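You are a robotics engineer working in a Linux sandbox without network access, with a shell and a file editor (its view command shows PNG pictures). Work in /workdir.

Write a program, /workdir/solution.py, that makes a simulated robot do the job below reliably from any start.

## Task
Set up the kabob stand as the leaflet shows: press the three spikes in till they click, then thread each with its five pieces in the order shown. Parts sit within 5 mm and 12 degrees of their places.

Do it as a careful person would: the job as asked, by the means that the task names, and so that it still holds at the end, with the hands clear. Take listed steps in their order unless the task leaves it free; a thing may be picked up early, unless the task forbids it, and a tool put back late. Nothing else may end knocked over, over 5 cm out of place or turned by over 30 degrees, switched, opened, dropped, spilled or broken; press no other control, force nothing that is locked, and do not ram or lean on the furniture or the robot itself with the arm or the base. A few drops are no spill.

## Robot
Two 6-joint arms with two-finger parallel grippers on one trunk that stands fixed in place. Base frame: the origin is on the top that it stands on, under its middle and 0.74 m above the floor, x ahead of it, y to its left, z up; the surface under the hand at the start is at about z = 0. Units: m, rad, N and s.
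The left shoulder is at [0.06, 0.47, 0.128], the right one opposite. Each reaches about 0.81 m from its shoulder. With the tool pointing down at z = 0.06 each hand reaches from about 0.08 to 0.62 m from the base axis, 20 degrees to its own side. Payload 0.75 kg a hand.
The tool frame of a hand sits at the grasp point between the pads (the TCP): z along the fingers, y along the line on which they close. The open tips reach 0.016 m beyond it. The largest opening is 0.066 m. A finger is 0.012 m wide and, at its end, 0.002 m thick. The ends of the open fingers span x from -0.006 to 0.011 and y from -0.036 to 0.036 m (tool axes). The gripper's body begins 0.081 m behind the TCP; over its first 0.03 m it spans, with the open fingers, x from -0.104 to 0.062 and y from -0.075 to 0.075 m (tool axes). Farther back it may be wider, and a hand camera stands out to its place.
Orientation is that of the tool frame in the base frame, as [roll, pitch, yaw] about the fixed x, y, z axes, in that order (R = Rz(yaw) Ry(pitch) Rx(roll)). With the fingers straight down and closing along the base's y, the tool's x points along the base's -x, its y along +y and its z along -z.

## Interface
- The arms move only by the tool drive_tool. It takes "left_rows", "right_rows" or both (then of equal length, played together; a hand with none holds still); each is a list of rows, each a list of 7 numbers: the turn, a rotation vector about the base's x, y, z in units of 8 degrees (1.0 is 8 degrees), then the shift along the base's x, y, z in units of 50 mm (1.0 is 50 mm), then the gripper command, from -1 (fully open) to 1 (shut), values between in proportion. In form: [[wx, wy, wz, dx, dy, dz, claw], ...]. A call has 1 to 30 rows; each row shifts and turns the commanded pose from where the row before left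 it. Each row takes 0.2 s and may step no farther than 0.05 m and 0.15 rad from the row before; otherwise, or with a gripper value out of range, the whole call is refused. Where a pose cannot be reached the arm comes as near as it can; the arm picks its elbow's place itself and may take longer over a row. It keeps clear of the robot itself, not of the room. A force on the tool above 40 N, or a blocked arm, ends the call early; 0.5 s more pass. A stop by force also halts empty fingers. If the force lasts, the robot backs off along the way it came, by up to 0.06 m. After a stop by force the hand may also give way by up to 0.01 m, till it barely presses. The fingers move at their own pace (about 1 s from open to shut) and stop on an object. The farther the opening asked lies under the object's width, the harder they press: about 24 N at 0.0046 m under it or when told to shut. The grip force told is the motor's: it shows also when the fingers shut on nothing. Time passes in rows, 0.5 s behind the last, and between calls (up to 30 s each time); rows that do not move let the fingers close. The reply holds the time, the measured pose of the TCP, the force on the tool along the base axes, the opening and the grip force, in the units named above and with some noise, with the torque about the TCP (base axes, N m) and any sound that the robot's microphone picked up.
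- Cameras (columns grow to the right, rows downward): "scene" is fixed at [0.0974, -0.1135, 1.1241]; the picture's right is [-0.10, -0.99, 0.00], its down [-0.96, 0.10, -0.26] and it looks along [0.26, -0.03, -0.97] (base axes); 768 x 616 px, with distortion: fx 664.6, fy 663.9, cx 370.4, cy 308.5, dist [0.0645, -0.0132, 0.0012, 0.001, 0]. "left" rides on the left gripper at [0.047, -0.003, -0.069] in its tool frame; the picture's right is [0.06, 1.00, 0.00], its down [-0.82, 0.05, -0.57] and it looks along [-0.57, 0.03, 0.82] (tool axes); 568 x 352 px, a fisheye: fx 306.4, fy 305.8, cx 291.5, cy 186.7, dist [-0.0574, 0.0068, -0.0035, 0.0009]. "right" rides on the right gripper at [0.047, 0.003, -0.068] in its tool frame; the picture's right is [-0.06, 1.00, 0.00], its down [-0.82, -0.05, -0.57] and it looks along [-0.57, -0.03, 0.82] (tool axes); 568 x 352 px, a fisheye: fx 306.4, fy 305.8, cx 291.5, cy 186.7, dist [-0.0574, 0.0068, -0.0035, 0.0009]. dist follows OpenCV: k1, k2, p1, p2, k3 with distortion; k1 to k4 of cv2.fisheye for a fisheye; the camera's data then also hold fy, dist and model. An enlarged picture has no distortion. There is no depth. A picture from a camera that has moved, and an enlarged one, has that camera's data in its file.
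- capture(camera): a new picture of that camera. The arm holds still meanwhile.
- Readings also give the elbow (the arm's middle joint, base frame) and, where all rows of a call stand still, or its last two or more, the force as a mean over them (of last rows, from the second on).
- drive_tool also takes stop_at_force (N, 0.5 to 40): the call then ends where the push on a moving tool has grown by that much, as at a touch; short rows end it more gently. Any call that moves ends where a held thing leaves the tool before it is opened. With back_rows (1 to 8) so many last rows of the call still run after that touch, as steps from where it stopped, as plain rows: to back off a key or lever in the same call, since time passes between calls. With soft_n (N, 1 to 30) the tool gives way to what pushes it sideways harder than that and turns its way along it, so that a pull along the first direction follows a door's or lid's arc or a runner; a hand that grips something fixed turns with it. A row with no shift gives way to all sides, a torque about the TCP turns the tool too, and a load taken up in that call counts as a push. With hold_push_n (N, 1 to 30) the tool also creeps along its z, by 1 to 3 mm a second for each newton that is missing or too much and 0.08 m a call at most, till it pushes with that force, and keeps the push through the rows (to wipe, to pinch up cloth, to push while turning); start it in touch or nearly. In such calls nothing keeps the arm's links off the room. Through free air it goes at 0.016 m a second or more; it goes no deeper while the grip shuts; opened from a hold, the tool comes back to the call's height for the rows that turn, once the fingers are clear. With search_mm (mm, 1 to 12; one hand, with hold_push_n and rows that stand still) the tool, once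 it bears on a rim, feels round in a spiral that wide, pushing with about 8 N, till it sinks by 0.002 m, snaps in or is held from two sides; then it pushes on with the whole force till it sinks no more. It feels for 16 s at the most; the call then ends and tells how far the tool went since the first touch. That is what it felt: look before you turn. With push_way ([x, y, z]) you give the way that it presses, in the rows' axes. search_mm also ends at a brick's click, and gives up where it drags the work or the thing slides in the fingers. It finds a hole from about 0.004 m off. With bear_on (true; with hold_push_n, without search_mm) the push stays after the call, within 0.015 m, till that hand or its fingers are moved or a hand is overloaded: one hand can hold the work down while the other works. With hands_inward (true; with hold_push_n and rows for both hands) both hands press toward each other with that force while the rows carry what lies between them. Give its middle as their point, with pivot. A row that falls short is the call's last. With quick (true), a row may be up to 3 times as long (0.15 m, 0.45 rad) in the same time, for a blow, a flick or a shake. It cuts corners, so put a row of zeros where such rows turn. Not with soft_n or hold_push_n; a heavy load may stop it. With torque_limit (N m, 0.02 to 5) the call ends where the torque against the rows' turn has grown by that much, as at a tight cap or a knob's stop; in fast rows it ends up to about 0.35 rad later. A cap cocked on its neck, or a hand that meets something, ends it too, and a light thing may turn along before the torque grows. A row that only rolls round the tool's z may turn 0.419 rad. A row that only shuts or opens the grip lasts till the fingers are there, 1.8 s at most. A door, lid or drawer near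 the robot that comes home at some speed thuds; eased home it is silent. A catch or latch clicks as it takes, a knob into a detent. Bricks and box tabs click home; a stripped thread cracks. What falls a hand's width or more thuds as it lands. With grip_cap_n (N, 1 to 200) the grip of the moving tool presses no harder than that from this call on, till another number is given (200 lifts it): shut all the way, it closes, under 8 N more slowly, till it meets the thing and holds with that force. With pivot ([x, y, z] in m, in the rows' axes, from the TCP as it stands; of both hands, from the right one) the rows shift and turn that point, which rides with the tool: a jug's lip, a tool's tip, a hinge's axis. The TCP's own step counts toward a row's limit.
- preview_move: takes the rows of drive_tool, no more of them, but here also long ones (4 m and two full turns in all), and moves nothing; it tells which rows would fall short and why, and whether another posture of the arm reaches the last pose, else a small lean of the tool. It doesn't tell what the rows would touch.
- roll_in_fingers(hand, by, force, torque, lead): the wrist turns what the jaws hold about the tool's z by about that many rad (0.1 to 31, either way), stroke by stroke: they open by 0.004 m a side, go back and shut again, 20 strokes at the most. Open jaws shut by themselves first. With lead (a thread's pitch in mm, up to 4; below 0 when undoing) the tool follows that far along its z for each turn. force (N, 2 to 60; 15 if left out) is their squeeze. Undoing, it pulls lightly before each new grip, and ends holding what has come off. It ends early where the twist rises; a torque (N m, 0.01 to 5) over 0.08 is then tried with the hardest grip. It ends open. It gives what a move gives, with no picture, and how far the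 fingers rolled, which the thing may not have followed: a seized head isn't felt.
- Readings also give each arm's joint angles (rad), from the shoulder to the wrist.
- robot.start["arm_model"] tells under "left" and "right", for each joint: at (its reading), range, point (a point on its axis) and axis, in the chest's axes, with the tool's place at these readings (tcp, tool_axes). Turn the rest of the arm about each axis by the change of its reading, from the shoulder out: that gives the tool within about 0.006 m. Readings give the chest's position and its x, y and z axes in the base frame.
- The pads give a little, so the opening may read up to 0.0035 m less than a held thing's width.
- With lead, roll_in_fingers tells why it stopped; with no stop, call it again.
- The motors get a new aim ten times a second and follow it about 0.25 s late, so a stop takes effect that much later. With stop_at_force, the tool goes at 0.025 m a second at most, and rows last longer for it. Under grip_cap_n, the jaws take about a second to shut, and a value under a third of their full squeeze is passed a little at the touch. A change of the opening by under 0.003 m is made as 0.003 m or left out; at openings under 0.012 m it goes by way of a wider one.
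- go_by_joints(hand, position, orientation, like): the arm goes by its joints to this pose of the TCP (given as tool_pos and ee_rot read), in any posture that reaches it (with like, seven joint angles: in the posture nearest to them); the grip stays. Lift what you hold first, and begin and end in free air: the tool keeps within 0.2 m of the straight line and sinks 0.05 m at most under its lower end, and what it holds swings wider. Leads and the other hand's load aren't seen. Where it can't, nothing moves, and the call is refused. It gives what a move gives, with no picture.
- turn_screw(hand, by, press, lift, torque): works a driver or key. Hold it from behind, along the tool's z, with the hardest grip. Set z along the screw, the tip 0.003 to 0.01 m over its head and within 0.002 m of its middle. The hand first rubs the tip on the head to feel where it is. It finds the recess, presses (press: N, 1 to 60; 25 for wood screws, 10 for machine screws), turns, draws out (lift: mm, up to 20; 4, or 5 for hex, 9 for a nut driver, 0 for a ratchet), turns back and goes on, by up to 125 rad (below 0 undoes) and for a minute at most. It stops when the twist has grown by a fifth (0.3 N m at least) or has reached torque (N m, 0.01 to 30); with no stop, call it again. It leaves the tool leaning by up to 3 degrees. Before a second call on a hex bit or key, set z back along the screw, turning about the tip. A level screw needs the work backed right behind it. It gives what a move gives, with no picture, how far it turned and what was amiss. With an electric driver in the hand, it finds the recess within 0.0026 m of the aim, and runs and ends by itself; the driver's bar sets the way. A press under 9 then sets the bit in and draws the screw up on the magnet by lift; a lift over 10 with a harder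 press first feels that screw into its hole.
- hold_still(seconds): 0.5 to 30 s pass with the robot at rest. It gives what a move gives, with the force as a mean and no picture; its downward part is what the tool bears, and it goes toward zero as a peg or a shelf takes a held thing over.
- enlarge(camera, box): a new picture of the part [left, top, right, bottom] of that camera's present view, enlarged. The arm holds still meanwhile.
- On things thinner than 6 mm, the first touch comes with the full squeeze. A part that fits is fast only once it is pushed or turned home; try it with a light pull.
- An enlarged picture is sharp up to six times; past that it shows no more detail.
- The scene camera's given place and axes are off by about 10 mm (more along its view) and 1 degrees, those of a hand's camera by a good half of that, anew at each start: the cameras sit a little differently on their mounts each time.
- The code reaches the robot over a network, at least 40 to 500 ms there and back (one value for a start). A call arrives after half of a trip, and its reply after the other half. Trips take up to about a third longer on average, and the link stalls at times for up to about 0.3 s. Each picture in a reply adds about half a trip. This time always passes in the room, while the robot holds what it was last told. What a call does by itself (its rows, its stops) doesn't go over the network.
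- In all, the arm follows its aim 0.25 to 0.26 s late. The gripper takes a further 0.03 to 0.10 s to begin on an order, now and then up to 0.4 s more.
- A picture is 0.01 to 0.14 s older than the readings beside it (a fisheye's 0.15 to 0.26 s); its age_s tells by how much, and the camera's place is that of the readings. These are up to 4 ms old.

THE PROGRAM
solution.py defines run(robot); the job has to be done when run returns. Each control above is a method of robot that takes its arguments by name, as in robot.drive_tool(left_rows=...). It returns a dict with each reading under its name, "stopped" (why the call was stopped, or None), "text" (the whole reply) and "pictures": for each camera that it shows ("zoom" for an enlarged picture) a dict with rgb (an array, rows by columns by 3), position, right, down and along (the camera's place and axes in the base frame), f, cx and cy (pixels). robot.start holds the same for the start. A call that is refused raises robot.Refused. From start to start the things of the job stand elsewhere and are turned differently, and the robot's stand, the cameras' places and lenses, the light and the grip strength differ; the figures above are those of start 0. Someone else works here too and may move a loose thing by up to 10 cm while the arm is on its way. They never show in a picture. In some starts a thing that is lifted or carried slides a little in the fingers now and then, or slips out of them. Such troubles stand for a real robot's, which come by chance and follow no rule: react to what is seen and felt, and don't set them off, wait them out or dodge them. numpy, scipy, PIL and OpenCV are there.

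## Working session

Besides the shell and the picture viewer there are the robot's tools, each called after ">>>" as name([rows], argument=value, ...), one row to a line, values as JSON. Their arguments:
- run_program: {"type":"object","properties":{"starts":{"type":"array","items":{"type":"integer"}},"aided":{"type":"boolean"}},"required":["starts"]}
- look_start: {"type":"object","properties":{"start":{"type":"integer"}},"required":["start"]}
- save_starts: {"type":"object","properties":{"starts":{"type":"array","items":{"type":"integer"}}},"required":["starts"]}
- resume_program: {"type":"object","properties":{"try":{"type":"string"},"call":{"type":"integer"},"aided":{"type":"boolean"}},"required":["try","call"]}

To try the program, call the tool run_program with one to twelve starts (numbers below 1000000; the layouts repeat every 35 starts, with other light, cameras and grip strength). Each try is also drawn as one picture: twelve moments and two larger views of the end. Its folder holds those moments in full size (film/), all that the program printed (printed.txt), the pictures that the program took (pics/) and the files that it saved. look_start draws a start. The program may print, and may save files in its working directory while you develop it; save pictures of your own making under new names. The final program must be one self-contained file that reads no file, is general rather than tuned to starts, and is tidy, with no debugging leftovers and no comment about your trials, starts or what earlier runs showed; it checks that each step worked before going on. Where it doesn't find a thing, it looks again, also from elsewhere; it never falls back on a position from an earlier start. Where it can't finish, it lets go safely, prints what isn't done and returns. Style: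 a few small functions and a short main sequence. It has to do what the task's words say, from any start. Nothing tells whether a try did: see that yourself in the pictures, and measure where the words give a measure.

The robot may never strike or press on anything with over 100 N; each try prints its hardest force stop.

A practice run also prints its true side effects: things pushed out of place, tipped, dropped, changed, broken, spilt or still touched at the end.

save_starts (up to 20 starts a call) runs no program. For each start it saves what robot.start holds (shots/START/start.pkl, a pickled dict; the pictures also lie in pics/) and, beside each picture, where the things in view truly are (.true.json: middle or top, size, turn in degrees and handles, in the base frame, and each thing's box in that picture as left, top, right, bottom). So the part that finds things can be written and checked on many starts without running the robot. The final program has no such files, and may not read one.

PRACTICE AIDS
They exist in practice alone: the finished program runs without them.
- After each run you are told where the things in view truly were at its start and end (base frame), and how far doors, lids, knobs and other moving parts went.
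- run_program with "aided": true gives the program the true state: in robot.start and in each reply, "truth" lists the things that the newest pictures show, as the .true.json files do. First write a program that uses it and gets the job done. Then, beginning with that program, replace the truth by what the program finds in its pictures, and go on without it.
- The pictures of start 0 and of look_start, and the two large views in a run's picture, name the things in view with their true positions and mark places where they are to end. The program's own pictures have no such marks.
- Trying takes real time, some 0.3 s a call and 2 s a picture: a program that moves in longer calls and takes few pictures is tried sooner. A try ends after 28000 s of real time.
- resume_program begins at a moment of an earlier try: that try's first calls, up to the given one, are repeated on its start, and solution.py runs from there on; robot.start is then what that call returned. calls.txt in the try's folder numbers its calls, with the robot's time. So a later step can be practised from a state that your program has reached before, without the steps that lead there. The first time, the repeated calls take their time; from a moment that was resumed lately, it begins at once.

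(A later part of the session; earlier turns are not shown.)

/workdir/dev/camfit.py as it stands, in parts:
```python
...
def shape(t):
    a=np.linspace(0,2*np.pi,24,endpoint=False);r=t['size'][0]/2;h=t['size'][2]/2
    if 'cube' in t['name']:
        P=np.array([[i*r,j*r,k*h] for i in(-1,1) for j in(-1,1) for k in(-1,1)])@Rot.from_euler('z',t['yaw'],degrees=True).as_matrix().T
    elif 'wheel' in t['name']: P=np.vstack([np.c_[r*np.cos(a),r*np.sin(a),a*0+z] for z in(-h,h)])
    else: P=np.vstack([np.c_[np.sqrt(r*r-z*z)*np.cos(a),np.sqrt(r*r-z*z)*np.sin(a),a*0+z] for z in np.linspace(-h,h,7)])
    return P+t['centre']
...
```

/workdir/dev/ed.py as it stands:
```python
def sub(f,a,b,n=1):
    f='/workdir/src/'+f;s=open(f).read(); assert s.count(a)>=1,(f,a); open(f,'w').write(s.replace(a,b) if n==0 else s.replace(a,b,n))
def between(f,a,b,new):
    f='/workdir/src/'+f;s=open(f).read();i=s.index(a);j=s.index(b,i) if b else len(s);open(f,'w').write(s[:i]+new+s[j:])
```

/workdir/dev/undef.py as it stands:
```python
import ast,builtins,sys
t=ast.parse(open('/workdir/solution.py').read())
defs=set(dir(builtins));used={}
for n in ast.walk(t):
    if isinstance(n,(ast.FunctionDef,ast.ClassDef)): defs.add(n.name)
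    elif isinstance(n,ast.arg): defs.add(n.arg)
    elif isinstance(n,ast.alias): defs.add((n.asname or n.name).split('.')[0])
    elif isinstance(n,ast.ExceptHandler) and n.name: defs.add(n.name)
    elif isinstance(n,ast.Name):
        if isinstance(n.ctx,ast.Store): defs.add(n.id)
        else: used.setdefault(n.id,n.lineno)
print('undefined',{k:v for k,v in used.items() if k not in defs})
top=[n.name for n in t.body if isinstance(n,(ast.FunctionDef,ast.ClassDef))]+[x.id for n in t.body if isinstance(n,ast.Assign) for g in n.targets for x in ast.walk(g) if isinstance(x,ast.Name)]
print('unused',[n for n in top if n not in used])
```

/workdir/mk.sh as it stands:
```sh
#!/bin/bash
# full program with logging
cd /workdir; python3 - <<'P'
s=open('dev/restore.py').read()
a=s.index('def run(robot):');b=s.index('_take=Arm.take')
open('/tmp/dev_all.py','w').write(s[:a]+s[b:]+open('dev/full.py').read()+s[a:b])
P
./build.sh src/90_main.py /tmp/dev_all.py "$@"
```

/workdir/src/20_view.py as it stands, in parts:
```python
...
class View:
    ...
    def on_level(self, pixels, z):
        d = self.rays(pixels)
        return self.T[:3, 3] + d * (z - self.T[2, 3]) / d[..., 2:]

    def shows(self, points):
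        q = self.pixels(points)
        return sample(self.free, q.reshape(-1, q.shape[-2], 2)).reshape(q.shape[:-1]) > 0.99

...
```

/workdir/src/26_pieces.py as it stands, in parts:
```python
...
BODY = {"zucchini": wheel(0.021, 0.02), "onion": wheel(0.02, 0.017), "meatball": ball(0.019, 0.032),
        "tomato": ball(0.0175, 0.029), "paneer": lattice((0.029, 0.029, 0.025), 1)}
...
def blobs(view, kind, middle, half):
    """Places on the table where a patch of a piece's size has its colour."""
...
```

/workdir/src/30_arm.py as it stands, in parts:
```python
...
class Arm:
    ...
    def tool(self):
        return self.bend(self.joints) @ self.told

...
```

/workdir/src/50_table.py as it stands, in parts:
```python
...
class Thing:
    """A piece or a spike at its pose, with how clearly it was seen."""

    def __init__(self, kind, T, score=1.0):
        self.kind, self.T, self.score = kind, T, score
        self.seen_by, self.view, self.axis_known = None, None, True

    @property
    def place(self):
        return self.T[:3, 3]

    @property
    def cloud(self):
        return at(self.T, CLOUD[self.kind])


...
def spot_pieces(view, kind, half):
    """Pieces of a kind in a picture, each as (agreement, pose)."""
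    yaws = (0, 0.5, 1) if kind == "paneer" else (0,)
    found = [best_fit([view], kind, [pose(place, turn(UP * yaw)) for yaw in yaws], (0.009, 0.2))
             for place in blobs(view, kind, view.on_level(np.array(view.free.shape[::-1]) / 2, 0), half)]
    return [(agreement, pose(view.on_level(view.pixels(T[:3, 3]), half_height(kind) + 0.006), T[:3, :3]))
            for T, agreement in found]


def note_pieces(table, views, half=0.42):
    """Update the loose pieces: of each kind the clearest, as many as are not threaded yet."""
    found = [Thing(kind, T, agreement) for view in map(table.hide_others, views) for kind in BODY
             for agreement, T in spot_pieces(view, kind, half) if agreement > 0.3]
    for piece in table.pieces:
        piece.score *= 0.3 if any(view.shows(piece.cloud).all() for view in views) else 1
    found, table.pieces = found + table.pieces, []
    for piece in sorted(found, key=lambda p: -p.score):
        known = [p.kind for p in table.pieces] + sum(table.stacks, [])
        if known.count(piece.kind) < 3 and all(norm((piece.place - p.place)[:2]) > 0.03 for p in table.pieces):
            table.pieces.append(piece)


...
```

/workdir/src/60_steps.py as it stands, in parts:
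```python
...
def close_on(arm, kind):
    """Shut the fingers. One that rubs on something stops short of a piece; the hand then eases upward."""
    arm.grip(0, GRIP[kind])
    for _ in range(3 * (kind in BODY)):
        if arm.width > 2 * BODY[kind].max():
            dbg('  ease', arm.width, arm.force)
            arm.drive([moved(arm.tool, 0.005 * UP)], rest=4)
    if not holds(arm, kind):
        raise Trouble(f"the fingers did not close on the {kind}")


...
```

View /tmp/m.png

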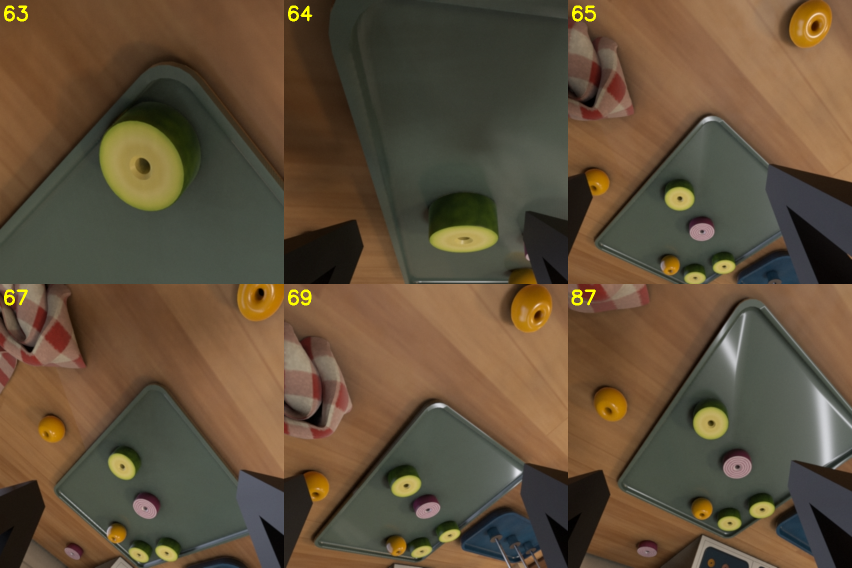

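```bash
cd /workdir && cat > /tmp/e.py <<'EOF'
import sys; sys.path.insert(0,'dev')
from ed import *
sub('50_table.py', '''    for piece in table.pieces:
        piece.score *= 0.3 if any(view.shows(piece.cloud).all() for view in views) else 1
''', '''    for piece in table.pieces:
        if any(view.shows(piece.cloud).all() and norm(piece.place - view.middle) < half for view in views):
            piece.score *= 0.3
''')
sub('50_table.py', '''blobs(view, kind, view.on_level(np.array(view.free.shape[::-1]) / 2, 0), half)]''', '''blobs(view, kind, view.middle, half)]''')
sub('60_steps.py', '''    for _ in range(3 * (kind in BODY)):
        if arm.width > 2 * BODY[kind].max():
''', '''    top = arm.tool[2, 3] + 0.006
    for _ in range(8 * (kind in BODY)):
        if arm.width > 2 * BODY[kind].max() and arm.tool[2, 3] < top:
''')
EOF
python3 /tmp/e.py; cat src/20_view.py | sed -n 1,110p
```

```text
# ---------------------------------------------------------------- pictures

USUAL_WOOD = np.float32([0.33, -0.42, 4.6])


def camera_pose(picture):
    axes = np.c_[picture["right"], picture["down"], picture["along"]]
    return pose(picture["position"], Rotation.from_matrix(axes).as_matrix())


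def sample(image, pixels):
    return cv2.remap(image, np.float32(pixels), None, cv2.INTER_LINEAR, borderMode=cv2.BORDER_REPLICATE)


def colours(rgb):
    """Each pixel as log(R/G), log(B/G) and log brightness."""
    logs = np.log(cv2.GaussianBlur(np.float32(rgb), (0, 0), 0.8) + 6)
    return np.dstack([logs[..., 0] - logs[..., 1], logs[..., 2] - logs[..., 1], logs.mean(2)])


def rgb_of(colour):
    logs = np.float32([colour[0], 0, colour[1]])
    return np.exp(logs - logs.mean() + colour[2]) - 6


def radiance(rgb):
    """Undoes the camera's tone curve."""
    y = (np.clip(rgb, 0, 255) / 255) ** 2.2
    return y / (1 - 0.7 * y)


def wood_colour(rgb):
    """The colour of the worktop in a picture, which tells the light and the camera's cast."""
    pixels, wood = colours(rgb).reshape(-1, 3)[::7], USUAL_WOOD
    for width in (0.25, 0.1, 0.06, 0.06):
        wood = np.median(np.r_[[wood], pixels[norm((pixels - wood) * [1, 1, 0.25], axis=1) < width]], 0)
    return wood


class View:
    """An enlarged picture, brought to the usual exposure, with its colours relative to the worktop's."""

    def __init__(self, picture, wood):
        self.rgb = np.float32(picture["rgb"])
        light = radiance(self.rgb) * radiance(rgb_of(USUAL_WOOD)) / radiance(rgb_of(wood))
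        self.hue = colours(255 * (light / (1 + 0.7 * light)) ** (1 / 2.2)) - USUAL_WOOD
        self.edgy = np.maximum(self.hue, np.float32([-9, -0.7, -9])) * np.float32([1, 1, 0.4])
        self.not_blue = np.clip(self.hue[..., 0] - self.hue[..., 1] + 0.74, -1, 0.1)
        self.f, self.middle = picture["f"], np.array([picture["cx"], picture["cy"]])
        self.T = self.told = camera_pose(picture)
        self.unhide()

    def unhide(self):
        self.free = np.pad(np.ones(np.array(self.rgb.shape[:2]) - 6, np.float32), 3)
        return self

    def hide(self, points):
        """Mark what a convex thing with these corners covers."""
        cv2.fillConvexPoly(self.free, cv2.convexHull(np.int32(self.pixels(points).clip(-30000, 30000))), 0)

    def pixels(self, points):
        X = at(inv(self.T), points)
        return X[..., :2] / np.maximum(X[..., 2:], 1e-3) * self.f + self.middle

    def rays(self, pixels):
        d = (np.asarray(pixels) - self.middle) / self.f
        return unit(np.concatenate([d, np.ones_like(d[..., :1])], -1)) @ self.T[:3, :3].T

    def on_level(self, pixels, z):
        d = self.rays(pixels)
        return self.T[:3, 3] + d * (z - self.T[2, 3]) / d[..., 2:]

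    def shows(self, points):
        q = self.pixels(points)
        return sample(self.free, q.reshape(-1, q.shape[-2], 2)).reshape(q.shape[:-1]) > 0.99

    def scale(self, point):
        """Pixels per metre at a point."""
        return self.f / max(at(inv(self.T), point)[2], 0.02)


def outline(view, T, part, count):
    """Points spread round the outline of a convex part, and the outward normals of their pixels."""
    q = view.pixels(at(T, part))
    a = cv2.convexHull(np.float32(q), returnPoints=False)[:, 0]
    b = np.roll(a, -1)
    lengths = norm(q[b] - q[a], axis=1)
    ends = np.cumsum(lengths)
    s = (np.arange(count) + 0.5) / count * ends[-1]
    k = np.searchsorted(ends, s)
    share = ((ends[k] - s) / lengths[k])[:, None]
    return part[a[k]] * share + part[b[k]] * (1 - share), unit(q[b] - q[a])[k] @ [[0, -1], [1, 0]]


def steps(image, contrast, pixels, normals, reach, breadth):
    """Offset along each normal at which the image, averaged over some breadth, falls most, and how clearly (0 to 1)."""
    t = np.linspace(-1.5, 1.5, 37) * reach
    lines, across = pixels[:, None] + normals[:, None] * t[:, None], normals[:, None] @ [[0, 1], [-1, 0]]
    profiles = [sample(image, lines + across * s * breadth) for s in (-0.5, -0.25, 0, 0.25, 0.5)]
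    grain = np.median(norm(np.atleast_3d(profiles[1] - profiles[2])[:, ::4], axis=2))
    kernel = np.r_[np.linspace(0.3, 1, 5), 0, -np.linspace(1, 0.3, 5)][None] / 3.25
    fall = cv2.filter2D(sum(profiles) / 5, -1, kernel, borderType=cv2.BORDER_REPLICATE)
    fall = fall if fall.ndim == 2 else norm(fall, axis=2)
    k = (fall * np.exp(-0.3 * (t / reach) ** 2))[:, 5:-5].argmax(1) + 5
    before, best, after = (fall[np.arange(len(k)), k + d] for d in (-1, 0, 1))
    between = np.clip((after - before) / np.maximum(2 * (2 * best - before - after), 1e-6), -1, 1)
    return t[k] + between * (t[1] - t[0]), np.clip(best / max(contrast, 3 * grain), 0, 1)


def fit(edges_at, start, spread, reaches):
```

```bash
cd /workdir && cat > /tmp/e.py <<'EOF'
import sys; sys.path.insert(0,'dev')
from ed import *
sub('50_table.py', 'norm(piece.place - view.middle) < half', 'norm(piece.place - view.target) < half')
sub('50_table.py', 'blobs(view, kind, view.middle, half)]', 'blobs(view, kind, view.target, half)]')
sub('20_view.py', '''    def shows(self, points):
''', '''    @property
    def target(self):
        """The place on the table that lies in the middle of the picture."""
        return self.on_level(np.array(self.free.shape[::-1]) / 2, 0)

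    def shows(self, points):
''')
EOF
python3 /tmp/e.py; ./mk.sh; python3 dev/undef.py; cat src/55_plan.py
```

```text
undefined {}
unused ['st', 'restore_table']


# ---------------------------------------------------------------- choosing poses that touch nothing

# one half of the hand as boxes in tool axes (x, y, z from; x, y, z to); a finger's y counts from its pad
FINGER_BOXES = np.array([[-0.007, 0, 0, 0.007, 0.008, 0.016], [-0.011, 0, -0.02, 0.011, 0.017, 0],
                         [-0.018, 0, -0.05, 0.018, 0.032, -0.02], [-0.022, 0, -0.081, 0.022, 0.045, -0.05]])
BODY_BOXES = np.array([[-0.04, 0, -0.16, 0.022, 0.075, -0.081], [-0.104, 0, -0.16, -0.02, 0.022, -0.104],
                       [0.02, 0, -0.11, 0.062, 0.015, -0.062], [-0.035, 0, -0.24, 0.035, 0.04, -0.16]])
BODY_CORNERS = np.array([corner for box in BODY_BOXES for corner in product(box[::3], (-box[4], box[4]), box[2::3])])
FINGER_TIP = np.array([0.006, 0, FINGER_END])
Plan = namedtuple("Plan", "cost arm tool frame direct")
MARGIN, LOW_CLUTTER, SIDE_WALL, LAST_RESORT = 0.003, 0.022, 0.615, 8


def opening_for(kind):
    return 0.024 if kind == "spike" else 2 * BODY[kind][:, 0].max() + 0.013


def hold_of(kind, lean, height=0.006):
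    """The tool's pose in the frame of a thing that it holds; the finger tips stay above a piece's underside."""
    R = attitude(0, lean)
    if kind == "spike":
        return pose([0.003, 0, height] - R @ FINGER_TIP, R)
    T = pose(R @ [0, 0, -0.006], R)
    return moved(T, UP * max(0.003 - half_height(kind) - at(T, FINGER_TIP * [np.sign(lean), 1, 1])[2], 0))


def room(arm, T, opening, points):
    """The least gap, up to 15 mm, between the hand and forearm at a pose and anything else."""
    boxes = np.r_[FINGER_BOXES + np.tile([0, opening / 2, 0], 2), BODY_BOXES]
    X = at(inv(T), points)
    X[:, 1] = abs(X[:, 1])
    X = X[(X[:, 1] < 0.095) & (abs(X[:, 0] + 0.02) < 0.1) & (X[:, 2] < 0.035)][:, None]
    hand = norm(np.maximum(np.maximum(boxes[:, :3] - X, X - boxes[:, 3:]), 0), axis=2).min(initial=0.015)
    elbow, wrist = arm.forearm(T)
    tall = points[points[:, 2] > 0.1] - wrist
    along = np.clip(tall @ (elbow - wrist) / LINK ** 2, 0, 0.7)
    forearm = norm(tall - np.outer(along, elbow - wrist), axis=1).min(initial=1) - 0.04
    corners = at(T, BODY_CORNERS)
    wall = max(SIDE_WALL, abs(T[1, 3]) + 0.065) - abs(corners[:, 1]).max()
    return min(hand, forearm, wall, corners[:, 2].min() - 0.004)


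def ranked(arm, options, opening, points, top):
    """Of (cost, pose, ...) options, the best first, those to which the hand can come straight down from a height."""
    rated = []
    for cost, T, *rest in options:
        summit = moved(T, UP * max(top - T[2, 3], 0.06))
        leeway = min(arm.leeway(T), arm.leeway(summit))
        gap = room(arm, T, opening, points) if leeway > 0 else 0
        if gap > MARGIN:
            cost += 0.004 / gap + 0.004 / (leeway + 0.004) + 0.2 * arm.polar(T)[3] ** 2
            cost += 0.004 / max(at(T, BODY_CORNERS)[:, 2].min() - LOW_CLUTTER, 0.004 / LAST_RESORT)
            cost += 2 * sum(norm((T - F)[:3, 3]) < 0.02 and norm(turn_between(T, F)) < 0.3 for F in arm.failed)
            rated.append((cost, T, summit, *rest))
    for cost, T, summit, *rest in sorted(rated, key=lambda r: r[0]):
        way = [moved(T, UP * z) for z in np.arange(0.015, summit[2, 3] - T[2, 3], 0.02)]
        if all(room(arm, P, opening, points) > MARGIN for P in way + arm.swing(summit, arm.above(summit))):
            yield cost, T, *rest


def best(arm, options, opening, points, top=0.0):
    return next(ranked(arm, options, opening, points, top), None)


def headings(kind, frame):
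    """A thing's frame turned about its axis in all ways that look the same."""
    count = 4 if kind == "paneer" else 36
    return [frame @ pose(R=turn(UP * 2 * np.pi * k / count)) for k in range(count)]


def unevenness(view, G, opening, z):
    """How much the colour varies where the fingers come down: a rim or an edge may be there."""
    patch = lattice((0.024, 0.024, 0), 0.004) + [0, opening / 2 + 0.008, 0.008]
    spots = np.array([at(G, patch * [1, side, 1]) * [1, 1, 0] + z * UP for side in (1, -1)])
    seen = view.shows(spots)
    return sum(norm(hue[ok][:, :2].std(0)) if ok.sum() > 9 else 0.1 for hue, ok in zip(sample(view.hue, view.pixels(spots)), seen))


def grasps(thing, frame, hold):
    """Options (cost, tool pose, the frame turned to suit) for taking a thing from above."""
    opening, floor = opening_for(thing.kind), thing.cloud[:, 2].min()
    tips = lattice((0.012, opening + 0.004, 0), 1) + FINGER_END * UP
    for way in (frame, frame @ pose(R=turn([np.pi, 0, 0])))[:1 if thing.kind == "spike" else 2]:
        for P in headings(thing.kind, way):
            G = P @ hold
            if G[2, 2] < -0.5 and abs(G[2, 1]) < 0.35:
                cost = 3 * abs(G[2, 1]) + (8 * unevenness(thing.view, G, opening, floor + 0.004) if thing.view else 0)
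                yield cost, moved(G, UP * max(floor + 0.003 - at(G, tips)[:, 2].min(), 0)), P


def plan_take(table, arm, thing, frame, hold):
    top = thing.place[2] + SPIKE_LENGTH + 0.03 if thing.kind == "spike" else 0
    return best(arm, grasps(thing, frame, hold), opening_for(thing.kind), table.obstacles(thing), top)


def plan_put(table, arm, thing, seats, hold):
    """The best (cost, tool pose, seat) at which to let a thing go; a piece may slide the last bit."""
    drops = (0,) if thing.kind == "spike" else (0.002, 0.01, 0.018, 0.028, 0.04)
    options = [(40 * drop, moved(P @ hold, drop * UP), P) for P in seats for drop in drops]
    return best(arm, options, opening_for(thing.kind), table.obstacles(thing), SEATED_Z + SPIKE_LENGTH + (0.03 if thing.kind == "spike" else 0.055))


def plan_puts(table, thing, seat):
    """All (cost, arm, hold) with which a thing could be brought home to its seat."""
    spike, found = thing.kind == "spike", []
    for arm, lean in product(table.arms, (0.72, 0.8, 0.9, 1.0) if spike else (0.35, 0.44, 0.52, 0.6, 0.7, 0.82, 0.96)):
        put = plan_put(table, arm, thing, headings(thing.kind, seat), hold_of(thing.kind, lean, 0.002))
        for height in ((0.007, 0.02) if spike else (0,)) if put else ():
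            found.append((put[0] + 20 * height + abs(lean - (0.8 if spike else 0.48)), arm, hold_of(thing.kind, lean, height)))
    return sorted(found, key=lambda f: f[0])


def plan_direct(table, thing, puts):
    """The best plan for taking a thing so that it can go straight to its seat."""
    plans = []
    for cost, arm, hold in puts:
        take = plan_take(table, arm, thing, thing.T, hold) if all(cost + 0.5 < plan.cost for plan in plans) else None
        if take:
            plans.append(Plan(cost + take[0], arm, *take[1:], True))
    return min(plans, key=lambda plan: plan.cost, default=None)


def resting_frame(piece):
    """The frame whose z stays up when a piece is set down elsewhere."""
    if piece.T[2, 2] < 0.7 and piece.kind in BALLS:
        return pose(piece.place)
    ways = [piece.T @ pose(R=turn(level(a * np.pi / 2) * np.pi / 2)) for a in range(4 * (piece.kind == "paneer"))]
    return max(ways + [piece.T], key=lambda T: T[2, 2])


def plan_set_down(table, piece, plan, puts):
    """A tool pose that sets a piece, taken by this plan, on the worktop such that one of the puts can follow."""
    arm, points, options, H = plan.arm, table.obstacles(piece), [], inv(plan.tool) @ piece.T
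    for spot in table.spots:
        gap = norm((points - spot)[:, :2], axis=1).min()
        for angle in np.arange(-1.2, 1.3, 0.4) + bearing(spot - arm.shoulder) if gap > 0.04 else ():
            T = pose(spot, turn(angle * UP)) @ inv(plan.frame) @ plan.tool
            options.append((0.05 / gap + 3 * abs(spot[1] - table.pan[1]), moved(T, -UP * at(T @ H, CLOUD[piece.kind])[:, 2].min())))
    for _, T in islice(ranked(arm, options, opening_for(piece.kind), points, 0), 40):
        onward = piece.axis_known and plan_direct(table, Thing(piece.kind, T @ H), puts)
        if not piece.axis_known or onward and onward.cost < LAST_RESORT:
            return T
    return None


def plan_relay(table, piece, puts):
    """The best plan for taking a piece to a better place on the worktop."""
    takes = [(arm, lean, plan_take(table, arm, piece, resting_frame(piece), hold_of(piece.kind, lean)))
             for arm in table.arms for lean in (0.2, 0.35, 0.52, 0.7, 0.8, 0.9, 0.0, -0.25, -0.5)]
    plans = sorted([Plan(take[0] + 0.5 * abs(lean - 0.25), arm, *take[1:], False) for arm, lean, take in takes if take],
                   key=lambda plan: plan.cost)
    return next((plan for plan in plans if plan_set_down(table, piece, plan, puts) is not None), None)


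def plan_piece(table, piece, puts):
    direct = plan_direct(table, piece, puts) if piece.axis_known else None
    if direct and direct.cost < LAST_RESORT:
        return direct
    relay = plan_relay(table, piece, puts)
    return relay if relay and (not direct or relay.cost + 3 < direct.cost) else direct


def plan_spike(table, index):
    """(plan, spike, socket): straight to the socket if an arm reaches both, else to a free one on the way."""
    sockets = socket_row(table.pan)
    standing = [[spike for spike in table.spikes if norm((spike.place - socket)[:2]) < 0.02] for socket in sockets]
    for goal in sorted(range(3), key=lambda k: abs(k - index)):
        if goal == index or not table.stacks[goal] and not standing[goal]:
            puts = plan_puts(table, table.spikes[0], table.seat(goal, -1))
            plans = [(plan_direct(table, spike, puts), spike, goal) for spike in standing[goal] or table.spikes]
            if any(plan for plan, _, _ in plans):
                return min((p for p in plans if p[0]), key=lambda p: p[0].cost - 5 * (p[1] in sum(standing, [])))
    raise Trouble("no arm can bring a spike to the pan")
```

>>> run_program(starts=[1116,1110,1119,1111,1124,1112])

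```text
start 1116: the program ran to its end; ended at 1073 s after 651 calls; force stops 1, the hardest at 40 N; side effects: none; picture: runs/032_start1116/film.png
truly, at the start (base frame, m): iron drip pan middle [0.351, -0.148, 0.013], turned -76.0 degrees; zucchini wheel middle [0.434, -0.439, 0.014], turned -100.0 degrees; beef meatball middle [0.539, 0.23, 0.016], turned -43.0 degrees; red onion wheel middle [0.276, -0.435, 0.013], turned 13.0 degrees; paneer cube middle [0.199, -0.014, 0.013], turned -147.0 degrees; yellow tomato middle [0.189, -0.238, 0.015], turned 35.0 degrees; red onion wheel middle [0.332, -0.506, 0.013], turned -91.0 degrees; paneer cube middle [0.167, 0.298, 0.015], turned -137.0 degrees; yellow tomato middle [0.179, -0.393, 0.015], turned -62.0 degrees; zucchini wheel middle [0.54, -0.594, 0.01], turned 64.0 degrees; beef meatball middle [0.358, 0.173, 0.028], turned -86.0 degrees; zucchini wheel middle [0.399, -0.576, 0.014], turned -169.0 degrees; beef meatball middle [0.26, 0.243, 0.028], turned -66.0 degrees; red onion wheel middle [0.394, -0.496, 0.013], turned -98.0 degrees; paneer cube middle [0.27, 0.139, 0.025], turned -72.0 degrees; yellow tomato middle [0.283, -0.585, 0.019], turned -115.0 degrees
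truly, at the end (base frame, m): iron drip pan middle [0.351, -0.147, 0.013], turned -76.0 degrees; zucchini wheel middle [0.434, -0.439, 0.014], turned -100.0 degrees; beef meatball middle [0.539, 0.23, 0.016], turned -43.0 degrees; red onion wheel middle [0.276, -0.435, 0.013], turned 13.0 degrees; paneer cube middle [0.199, -0.014, 0.013], turned -147.0 degrees; yellow tomato middle [0.189, -0.238, 0.015], turned 35.0 degrees; red onion wheel middle [0.332, -0.506, 0.013], turned -91.0 degrees; paneer cube middle [0.167, 0.298, 0.015], turned -137.0 degrees; yellow tomato middle [0.179, -0.393, 0.015], turned -62.0 degrees; zucchini wheel middle [0.54, -0.594, 0.01], turned 64.0 degrees; beef meatball middle [0.358, 0.174, 0.028], turned -85.0 degrees; zucchini wheel middle [0.399, -0.576, 0.014], turned -169.0 degrees; beef meatball middle [0.259, 0.243, 0.028], turned -65.0 degrees; red onion wheel middle [0.394, -0.496, 0.013], turned -98.0 degrees; paneer cube middle [0.269, 0.139, 0.025], turned -72.0 degrees; yellow tomato middle [0.283, -0.585, 0.019], turned -115.0 degrees
a spike is not where it was seen; looking again
a spike is not where it was seen; looking again
a spike is not where it was seen; looking again
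a spike is not where it was seen; looking again
a spike is not where it was seen; looking again
stopped: a spike is not where it was seen
not done at the right socket: zucchini, meatball, onion, paneer, tomato
not done at the middle socket: spike, onion, paneer, tomato, zucchini, meatball
not done at the left socket: spike, zucchini, meatball, onion, paneer, tomato

start 1110: the program ran to its end; ended at 1831 s after 1281 calls; force stops 0; side effects: none; picture: runs/032_start1110/film.png
truly, at the start (base frame, m): iron drip pan middle [0.374, 0.08, 0.013], turned -90.0 degrees; zucchini wheel middle [0.488, -0.163, 0.014], turned -97.0 degrees; beef meatball middle [0.324, 0.487, 0.028], turned 155.0 degrees; red onion wheel middle [0.26, 0.137, 0.009], turned 62.0 degrees; paneer cube middle [0.414, 0.245, 0.013], turned -47.0 degrees; yellow tomato middle [0.49, -0.017, 0.015], turned 103.0 degrees; red onion wheel middle [0.39, -0.235, 0.013], turned -88.0 degrees; paneer cube middle [0.315, 0.554, 0.013], turned 10.0 degrees; yellow tomato middle [0.493, -0.076, 0.015], turned 80.0 degrees; zucchini wheel middle [0.466, -0.235, 0.014], turned -111.0 degrees; beef meatball middle [0.42, 0.395, 0.028], turned -88.0 degrees; zucchini wheel middle [0.125, -0.157, 0.01], turned 137.0 degrees; beef meatball middle [0.357, 0.318, 0.028], turned 115.0 degrees; paneer cube middle [0.502, 0.129, 0.013], turned -95.0 degrees; yellow tomato middle [0.225, 0.007, 0.015], turned 36.0 degrees; steel spike middle [0.504, 0.465, 0.1], turned -90.0 degrees
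truly, at the end (base frame, m): iron drip pan middle [0.374, 0.08, 0.013], turned -90.0 degrees; zucchini wheel middle [0.373, 0.08, 0.11], turned -95.0 degrees; beef meatball middle [0.374, 0.16, 0.065], turned 129.0 degrees; red onion wheel middle [0.374, 0.161, 0.09], turned 27.0 degrees; paneer cube middle [0.374, 0.08, 0.058], turned 1.0 degrees; yellow tomato middle [0.374, 0.081, 0.085], turned 98.0 degrees; red onion wheel middle [0.374, 0.0, 0.09], turned -140.0 degrees; paneer cube middle [0.374, 0.16, 0.111], turned -89.0 degrees; yellow tomato middle [0.373, 0.0, 0.138], turned 105.0 degrees; zucchini wheel middle [0.373, 0.0, 0.039], turned -172.0 degrees; beef meatball middle [0.374, 0.079, 0.136], turned -83.0 degrees; zucchini wheel middle [0.374, 0.16, 0.039], turned -122.0 degrees; beef meatball middle [0.374, 0.0, 0.065], turned -170.0 degrees; red onion wheel middle [0.374, 0.08, 0.038], turned -157.0 degrees; paneer cube middle [0.375, 0.0, 0.111], turned 0.0 degrees; yellow tomato middle [0.373, 0.16, 0.138], turned -12.0 degrees
done: three spikes clicked in, five pieces seen seated on each

start 1119: the program ran to its end; ended at 1799 s after 1421 calls; force stops 0; side effects: none; picture: runs/032_start1119/film.png
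truly, at the start (base frame, m): iron drip pan middle [0.373, -0.159, 0.013], turned -91.0 degrees; zucchini wheel middle [0.488, -0.413, 0.014], turned -97.0 degrees; beef meatball middle [0.225, 0.018, 0.016], turned 65.0 degrees; red onion wheel middle [0.222, -0.325, 0.009], turned -66.0 degrees; paneer cube middle [0.394, 0.247, 0.019], turned 164.0 degrees; yellow tomato middle [0.462, -0.338, 0.015], turned 74.0 degrees; red onion wheel middle [0.39, -0.485, 0.013], turned -88.0 degrees; paneer cube middle [0.212, 0.187, 0.015], turned 164.0 degrees; yellow tomato middle [0.427, -0.396, 0.019], turned -105.0 degrees; zucchini wheel middle [0.283, -0.41, 0.014], turned 117.0 degrees; beef meatball middle [0.416, 0.116, 0.028], turned -87.0 degrees; zucchini wheel middle [0.587, -0.556, 0.01], turned -121.0 degrees; beef meatball middle [0.336, 0.287, 0.016], turned 3.0 degrees; red onion wheel middle [0.372, -0.653, 0.009], turned 131.0 degrees; paneer cube middle [0.247, -0.218, 0.013], turned -108.0 degrees; yellow tomato middle [0.334, -0.555, 0.019], turned 4.0 degrees
truly, at the end (base frame, m): iron drip pan middle [0.373, -0.159, 0.013], turned -91.0 degrees; zucchini wheel middle [0.373, -0.159, 0.11], turned -98.0 degrees; beef meatball middle [0.371, -0.239, 0.065], turned 67.0 degrees; red onion wheel middle [0.374, -0.078, 0.09], turned -98.0 degrees; paneer cube middle [0.374, -0.079, 0.111], turned -1.0 degrees; yellow tomato middle [0.373, -0.079, 0.138], turned 76.0 degrees; red onion wheel middle [0.373, -0.159, 0.038], turned -68.0 degrees; paneer cube middle [0.373, -0.159, 0.058], turned -1.0 degrees; yellow tomato middle [0.372, -0.159, 0.085], turned 137.0 degrees; zucchini wheel middle [0.374, -0.079, 0.039], turned 156.0 degrees;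 beef meatball middle [0.373, -0.159, 0.136], turned -145.0 degrees; zucchini wheel middle [0.372, -0.239, 0.039], turned -20.0 degrees; beef meatball middle [0.373, -0.079, 0.065], turned 6.0 degrees; red onion wheel middle [0.371, -0.239, 0.09], turned -118.0 degrees; paneer cube middle [0.371, -0.238, 0.111], turned 179.0 degrees; yellow tomato middle [0.371, -0.239, 0.138], turned 49.0 degrees
the fingers met something beside the tomato
no paneer is seen that can be taken; looking again
done: three spikes clicked in, five pieces seen seated on each

start 1111: the program ran to its end; ended at 1265 s after 749 calls; force stops 0; side effects: none; picture: runs/032_start1111/film.png
truly, at the start (base frame, m): iron drip pan middle [0.382, -0.182, 0.013], turned -90.0 degrees; zucchini wheel middle [0.488, -0.413, 0.014], turned -97.0 degrees; beef meatball middle [0.287, 0.083, 0.028], turned -143.0 degrees; red onion wheel middle [0.501, -0.332, 0.009], turned -98.0 degrees; paneer cube middle [0.212, 0.155, 0.013], turned -68.0 degrees; yellow tomato middle [0.261, -0.274, 0.015], turned -95.0 degrees; red onion wheel middle [0.39, -0.485, 0.013], turned -88.0 degrees; paneer cube middle [0.284, 0.143, 0.025], turned -141.0 degrees; yellow tomato middle [0.125, -0.306, 0.015], turned -47.0 degrees; zucchini wheel middle [0.515, -0.252, 0.01], turned -52.0 degrees; beef meatball middle [0.405, 0.116, 0.028], turned -83.0 degrees; zucchini wheel middle [0.606, -0.509, 0.01], turned -86.0 degrees; beef meatball middle [0.592, 0.098, 0.016], turned -130.0 degrees; red onion wheel middle [0.425, -0.572, 0.013], turned -161.0 degrees; paneer cube middle [0.504, -0.12, 0.013], turned -72.0 degrees; yellow tomato middle [0.255, -0.651, 0.015], turned 134.0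 degrees
truly, at the end (base frame, m): iron drip pan middle [0.382, -0.182, 0.013], turned -90.0 degrees; zucchini wheel middle [0.488, -0.413, 0.014], turned -97.0 degrees; beef meatball middle [0.286, 0.083, 0.028], turned -143.0 degrees; red onion wheel middle [0.501, -0.332, 0.009], turned -98.0 degrees; paneer cube middle [0.211, 0.155, 0.013], turned -69.0 degrees; yellow tomato middle [0.261, -0.274, 0.015], turned -95.0 degrees; red onion wheel middle [0.39, -0.485, 0.013], turned -88.0 degrees; paneer cube middle [0.282, 0.143, 0.025], turned -140.0 degrees; yellow tomato middle [0.125, -0.306, 0.015], turned -47.0 degrees; zucchini wheel middle [0.515, -0.252, 0.01], turned -52.0 degrees; beef meatball middle [0.404, 0.116, 0.028], turned -83.0 degrees; zucchini wheel middle [0.606, -0.509, 0.01], turned -86.0 degrees; beef meatball middle [0.592, 0.098, 0.016], turned -130.0 degrees; red onion wheel middle [0.425, -0.572, 0.013], turned -161.0 degrees; paneer cube middle [0.504, -0.12, 0.013], turned -72.0 degrees; yellow tomato middle [0.255, -0.651, 0.015], turned 134.0 degrees
the spike does not get into its socket; looking again
a spike is not where it was seen; looking again
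a spike is not where it was seen; looking again
a spike is not where it was seen; looking again
a spike is not where it was seen; looking again
a spike is not where it was seen; looking again
stopped: a spike is not where it was seen
not done at the right socket: zucchini, meatball, onion, paneer, tomato
not done at the middle socket: onion, paneer, tomato, zucchini, meatball
not done at the left socket: spike, zucchini, meatball, onion, paneer, tomato

start 1124: the program ran to its end; ended at 1632 s after 1257 calls; force stops 0; side effects: none; picture: runs/032_start1124/film.png
truly, at the start (base frame, m): iron drip pan middle [0.311, -0.195, 0.013], turned -88.0 degrees; zucchini wheel middle [0.438, -0.413, 0.014], turned -97.0 degrees; beef meatball middle [0.46, 0.033, 0.016], turned -151.0 degrees; red onion wheel middle [0.281, -0.449, 0.013], turned 173.0 degrees; paneer cube middle [0.226, 0.299, 0.018], turned 61.0 degrees; yellow tomato middle [0.097, -0.237, 0.015], turned 37.0 degrees; red onion wheel middle [0.34, -0.485, 0.013], turned -88.0 degrees; paneer cube middle [0.179, 0.223, 0.019], turned 23.0 degrees; yellow tomato middle [0.218, -0.451, 0.019], turned 63.0 degrees; zucchini wheel middle [0.54, -0.528, 0.01], turned 51.0 degrees; beef meatball middle [0.368, 0.167, 0.028], turned -87.0 degrees; zucchini wheel middle [0.442, -0.234, 0.01], turned -79.0 degrees; beef meatball middle [0.177, 0.166, 0.016], turned -49.0 degrees; red onion wheel middle [0.148, -0.587, 0.009], turned 45.0 degrees; paneer cube middle [0.169, -0.218, 0.013], turned 146.0 degrees; yellow tomato middle [0.466, -0.658, 0.015], turned 86.0 degrees
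truly, at the end (base frame, m): iron drip pan middle [0.311, -0.195, 0.013], turned -88.0 degrees; zucchini wheel middle [0.438, -0.413, 0.014], turned -97.0 degrees; beef meatball middle [0.313, -0.275, 0.065], turned -177.0 degrees; red onion wheel middle [0.313, -0.276, 0.09], turned -116.0 degrees; paneer cube middle [0.225, 0.299, 0.018], turned 59.0 degrees; yellow tomato middle [0.31, -0.195, 0.086], turned -112.0 degrees; red onion wheel middle [0.31, -0.195, 0.038], turned -66.0 degrees; paneer cube middle [0.178, 0.223, 0.019], turned 23.0 degrees; yellow tomato middle [0.126, -0.12, 0.015], turned 134.0 degrees; zucchini wheel middle [0.313, -0.275, 0.039], turned 161.0 degrees; beef meatball middle [0.308, -0.115, 0.065], turned -82.0 degrees; zucchini wheel middle [0.308, -0.115, 0.039], turned 179.0 degrees; beef meatball middle [0.177, 0.166, 0.016], turned -49.0 degrees; red onion wheel middle [0.148, -0.587, 0.009], turned 45.0 degrees; paneer cube middle [0.31, -0.195, 0.059], turned 1.0 degrees; yellow tomato middle [0.466, -0.658, 0.015], turned 86.0 degrees
the fingers met something beside the meatball
the fingers met something beside the tomato
the fingers met something beside the tomato
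no onion is seen that can be taken; looking again
no onion is seen that can be taken; looking again
no onion is seen that can be taken; looking again
no onion is seen that can be taken; looking again
no onion is seen that can be taken; looking again
stopped: no onion is seen that can be taken
not done at the right socket: paneer, tomato
not done at the middle socket: zucchini, meatball
not done at the left socket: onion, paneer, tomato

start 1112: the program ran to its end; ended at 1686 s after 1284 calls; force stops 0; side effects: none; picture: runs/032_start1112/film.png
truly, at the start (base frame, m): iron drip pan middle [0.397, -0.035, 0.013], turned -112.0 degrees; zucchini wheel middle [0.488, -0.263, 0.014], turned -97.0 degrees; beef meatball middle [0.208, 0.215, 0.016], turned 160.0 degrees; red onion wheel middle [0.173, -0.149, 0.009], turned 20.0 degrees; paneer cube middle [0.329, 0.304, 0.025], turned -21.0 degrees; yellow tomato middle [0.147, -0.256, 0.015], turned 178.0 degrees; red onion wheel middle [0.39, -0.335, 0.013], turned -88.0 degrees; paneer cube middle [0.225, 0.12, 0.013], turned 18.0 degrees; yellow tomato middle [0.394, -0.529, 0.015], turned -83.0 degrees; zucchini wheel middle [0.411, -0.398, 0.014], turned -159.0 degrees; beef meatball middle [0.42, 0.333, 0.028], turned -89.0 degrees; zucchini wheel middle [0.604, -0.299, 0.01], turned -85.0 degrees; beef meatball middle [0.313, 0.225, 0.028], turned -142.0 degrees; red onion wheel middle [0.412, -0.254, 0.013], turned -173.0 degrees; paneer cube middle [0.425, 0.41, 0.025], turned 117.0 degrees; yellow tomato middle [0.216, -0.466, 0.015], turned 54.0 degrees
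truly, at the end (base frame, m): iron drip pan middle [0.397, -0.035, 0.013], turned -112.0 degrees; zucchini wheel middle [0.426, 0.039, 0.039], turned -96.0 degrees; beef meatball middle [0.367, -0.11, 0.065], turned 165.0 degrees; red onion wheel middle [0.427, 0.039, 0.09], turned 60.0 degrees; paneer cube middle [0.398, -0.035, 0.058], turned -22.0 degrees; yellow tomato middle [0.426, 0.038, 0.138], turned 114.0 degrees; red onion wheel middle [0.367, -0.11, 0.09], turned -19.0 degrees; paneer cube middle [0.368, -0.11, 0.111], turned -22.0 degrees; yellow tomato middle [0.367, -0.11, 0.138], turned 22.0 degrees; zucchini wheel middle [0.367, -0.109, 0.039], turned 169.0 degrees; beef meatball middle [0.426, 0.04, 0.065], turned -73.0 degrees; zucchini wheel middle [0.397, -0.035, 0.11], turned -119.0 degrees; beef meatball middle [0.397, -0.035, 0.136], turned -147.0 degrees; red onion wheel middle [0.397, -0.035, 0.038], turned 101.0 degrees; paneer cube middle [0.427, 0.039, 0.111], turned 158.0 degrees; yellow tomato middle [0.396, -0.035, 0.085], turned -152.0 degrees
done: three spikes clicked in, five pieces seen seated on each
```

```bash
cd /workdir; head -40 runs/032_start1116/log.txt | cut -c1-160; echo; sed -n 1,70p runs/032_start1111/log.txt | cut -c1-160
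```

```text
right 24 [ 0.  -0.2  0.1  0.7  1.1 -1.9] [ 3.2  0.3 -5.6] [-0.5  0.1  0.3] miss [0.23 0.43 1.2 ] [0.12 0.17 0.09 0.53] [ 0.3451 -0.1437  1.8379]
left 24 [0.1 0.  0.  0.1 0.9 3. ] [-2.3  6.5 -0.1] [ 0.3 -0.1 -0.6] miss [0.15 0.26 0.68] [0.   0.19 0.13 0.05] [ 0.3476 -0.1476  1.8327]
  inspect spike right [0.0004 0.0001 0.0012] [0.002 0.008 1.   ] 0.92
SPIKE 0 0 right [70. 52.  0.]
  pregrasp [ 1.7 -0.5  2.5] 0.93
  grip [-1.   0.1 -2.1] 0.0044 30.1
  in hand [-0.6 -1.  -0.3] [-0.3  0.1  0.3] 0.79 0.0048
  in hand [ 0.4 -0.3 -0. ] [ 0.   0.3 -0.1] 0.77 0.0048
  socket [1.4 0.4 1.4] 1.0
  pressed True [-9.4 -7.9 23.2] [ 0.3661 -0.2264  0.0467]
  eased [-4.5 -3.1  4.8] [ 0.3661 -0.2265  0.0468]
  inspect spike left [0.0047 0.0015 0.0001] [0.013 0.003 1.   ] 0.97
SPIKE 1 1 left [-70.  46.  -0.]
  pregrasp [-1.3 -0.7  1.4] 0.96
  grip [-0.3  0.2 -1.4] 0.0048 29.9
  in hand [ 2.  17.1  1.9] [-0.1  0.4  0.1] 0.46 0.0048
  in hand [-4.   3.9  0.4] [ 0.7  1.  -0.7] 0.52 0.0048
  socket [-0.9 -1.9 -0.8] 0.77
  searched [ 5.1 -5.2 23. ] None
  in hand [  7.2 -15.1   3.8] [-0.2 -0.6  0.2] 0.48 0.0048
  socket [-0.6 -0.1 -0.3] 0.83
  searched [ 3.8 -4.6 28.4] None
  in hand [ 1.7 11.3 -1.5] [-0.2 -1.   0.2] 0.56 0.0048
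  socket [ 0.7 -7.6 -7.5] 0.94
  searched [-1.8 -1.7  9.5] None
  inspect spike right [-0.007  -0.0056 -0.0165] [-0.004 -0.006  1.   ] 0.35
  inspect spike right [-0.0133  0.0077 -0.0124] [-0.011  0.007  1.   ] 0.37
  inspect spike right [-0.0068 -0.0015 -0.0174] [-0.026  0.015  1.   ] 0.39
>> a spike is not where it was seen; looking again
  inspect spike right [-0.0071 -0.0055 -0.0169] [-0.024  0.005  1.   ] 0.32
  inspect spike right [-0.0133  0.0075 -0.0151] [0.004 0.007 1.   ] 0.39
  inspect spike right [-0.0072 -0.0021 -0.0171] [-0.037  0.017  0.999] 0.39
>> a spike is not where it was seen; looking again
  inspect spike right [-0.0067 -0.0056 -0.0169] [-0.024  0.01   1.   ] 0.34
  inspect spike right [-0.0129  0.0079 -0.0156] [ 0.008 -0.004  1.   ] 0.41
  inspect spike right [-0.0069 -0.002  -0.0154] [-0.002  0.009  1.   ] 0.44
>> a spike is not where it was seen; looking again
  inspect spike right [-0.0071 -0.0056 -0.017 ] [-0.016 -0.001  1.   ] 0.34
  inspect spike right [-0.013   0.0079 -0.0129] [-0.015  0.025  1.   ] 0.39
  inspect spike right [-0.0072 -0.0011 -0.0179] [-0.031  0.017  0.999] 0.37

right 24 [ 0.2  0.3 -0.4  0.5  0.6 -4.3] [ 2.5  2.1 13.3] [ 0.2 -0.6 -0.1] miss [0.1  0.37 0.97] [0.04 0.18 0.14 0.43] [ 0.3798 -0.1806  1.5778]
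left 24 [ 0.6 -0.2 -0.4 -0.4 -0.5  1.7] [3.8 1.2 2.6] [ 0.2 -0.6 -0.7] miss [0.15 0.35 0.93] [0.23 0.2  0.12 0.17] [ 0.3809 -0.1856  1.5767]
  inspect spike right [-0.0018  0.0016 -0.0006] [0.005 0.001 1.   ] 0.97
SPIKE 0 0 right [50. 46. -0.]
  pregrasp [-2.1 -0.9  3.1] 0.96
  grip [-1.1 -1.9 -3.9] 0.0047 32.7
  in hand [-0.9  0.3 -0.3] [-0.4  0.1  0.4] 0.56 0.0047
  in hand [ 0.4  0.3 -0.9] [-0.1  0.2  0.1] 0.59 0.0047
  socket [-0.1  1.3  0.8] 1.0
  pressed True [-7.9 -5.6 16. ] [ 0.379  -0.2677  0.0478]
  eased [-7.1 -6.7  9.6] [ 0.379  -0.2676  0.0479]
  inspect spike right [ 0.0008  0.0002 -0.0005] [0.005 0.003 1.   ] 0.97
SPIKE 1 1 right [50. 57. -0.]
  pregrasp [-0.7  0.5  2. ] 0.78
  grip [ 0.8 -0.3 -2.6] 0.0047 33.1
  in hand [-0.6  0.1 -2.6] [-0.2 -0.7  0.3] 0.8 0.0047
  in hand [-0.5 -0.  -2.8] [ 0.3 -2.1 -0.4] 0.65 0.0047
  socket [12.  13.8  4.5] 0.42
  in hand [-0.1 -0.2  3.7] [-0.2  1.7  0.3] 0.87 0.0047
  socket [13.3 13.4  4.6] 0.37
  in hand [ 0.   0.4 -0.2] [-0.   0.   0.1] 0.83 0.0047
  socket [13.5  5.9  4.4] 0.5
  in hand [-0.3  0.1  0.6] [-0.   0.1  0. ] 0.79 0.0047
  socket [10.1 -9.7 -0.2] 0.16
  in hand [ 0.8 -0.2 -1. ] [-0.1  0.1  0.1] 0.8 0.0047
  socket [12.8 -8.2  5.3] 0.44
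  searched [-2.6 -2.9 15.9] None
>> the spike does not get into its socket; looking again
  inspect spike left [ 0.0013 -0.0018  0.0049] [-0.     0.008  1.   ] 0.94
SPIKE 1 1 left [-70.  57.   0.]
  pregrasp [-0.8 -0.6  1.4] 0.96
  grip [0.  0.3 0.2] 0.0047 32.9
  in hand [-0.5 -1.4 -0.1] [-0.8  0.   1.2] 0.86 0.0047
  in hand [ 0.6  0.9 -0.4] [ 0.6 -0.2 -1. ] 0.81 0.0047
  socket [ 1.8 -4.3 -0.3] 0.95
  searched [-4.1  5.1 10.8] stopped in row 5 (left hand): it sank and bears again, or is held from two sides; the commanded pose is now the measured one
  pressed True [-5.9 11.2 17.8] [ 0.3762 -0.1773  0.0513]
  eased [-2.   1.2  1.6] [ 0.3756 -0.1774  0.0509]
  inspect spike left [-0.0008 -0.0091  0.0139] [0.026 0.032 0.999] 0.38
  inspect spike left [-0.0052 -0.0115  0.0117] [ 0.008 -0.001  1.   ] 0.36
  inspect spike left [-0.0011 -0.0091  0.0089] [-0.002 -0.01   1.   ] 0.4
>> a spike is not where it was seen; looking again
  inspect spike left [-0.0016 -0.0087  0.01  ] [-0.005 -0.017  1.   ] 0.35
  inspect spike left [0.0039 0.0017 0.0037] [-0.009 -0.007  1.   ] 0.37
  inspect spike left [-0.0009 -0.0091  0.0089] [ 0.    -0.005  1.   ] 0.39
>> a spike is not where it was seen; looking again
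  inspect spike left [-0.0006 -0.0085  0.0139] [0.015 0.022 1.   ] 0.36
  inspect spike left [-0.0049 -0.0114  0.0118] [0.002 0.002 1.   ] 0.34
  inspect spike left [-0.0009 -0.009   0.0091] [-0.003 -0.011  1.   ] 0.39
>> a spike is not where it was seen; looking again
  inspect spike left [-0.0004 -0.0087  0.0141] [0.019 0.025 0.999] 0.34
  inspect spike left [-0.0047 -0.0112  0.0117] [-0.001 -0.005  1.   ] 0.36
  inspect spike left [-0.0011 -0.0091  0.0089] [-0.004 -0.011  1.   ] 0.39
>> a spike is not where it was seen; looking again
  inspect spike left [-0.0012 -0.0077  0.0103] [0.015 0.022 1.   ] 0.38
  inspect spike left [-0.0012 -0.0069  0.0098] [0.001 0.002 1.   ] 0.36
  inspect spike left [-0.0011 -0.0093  0.009 ] [-0.002 -0.002  1.   ] 0.35
>> a spike is not where it was seen; looking again
  inspect spike left [-0.0015 -0.0091  0.0139] [-0.009 -0.007  1.   ] 0.38
  inspect spike left [-0.0047 -0.0111  0.0117] [ 0.002 -0.     1.   ] 0.35
  inspect spike left [-0.0011 -0.0091  0.0089] [ 0.    -0.001  1.   ] 0.37
>> stopped: a spike is not where it was seen
>> not done at the right socket: zucchini, meatball, onion, paneer, tomato
>> not done at the middle socket: onion, paneer, tomato, zucchini, meatball
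>> not done at the left socket: spike, zucchini, meatball, onion, paneer, tomato
```

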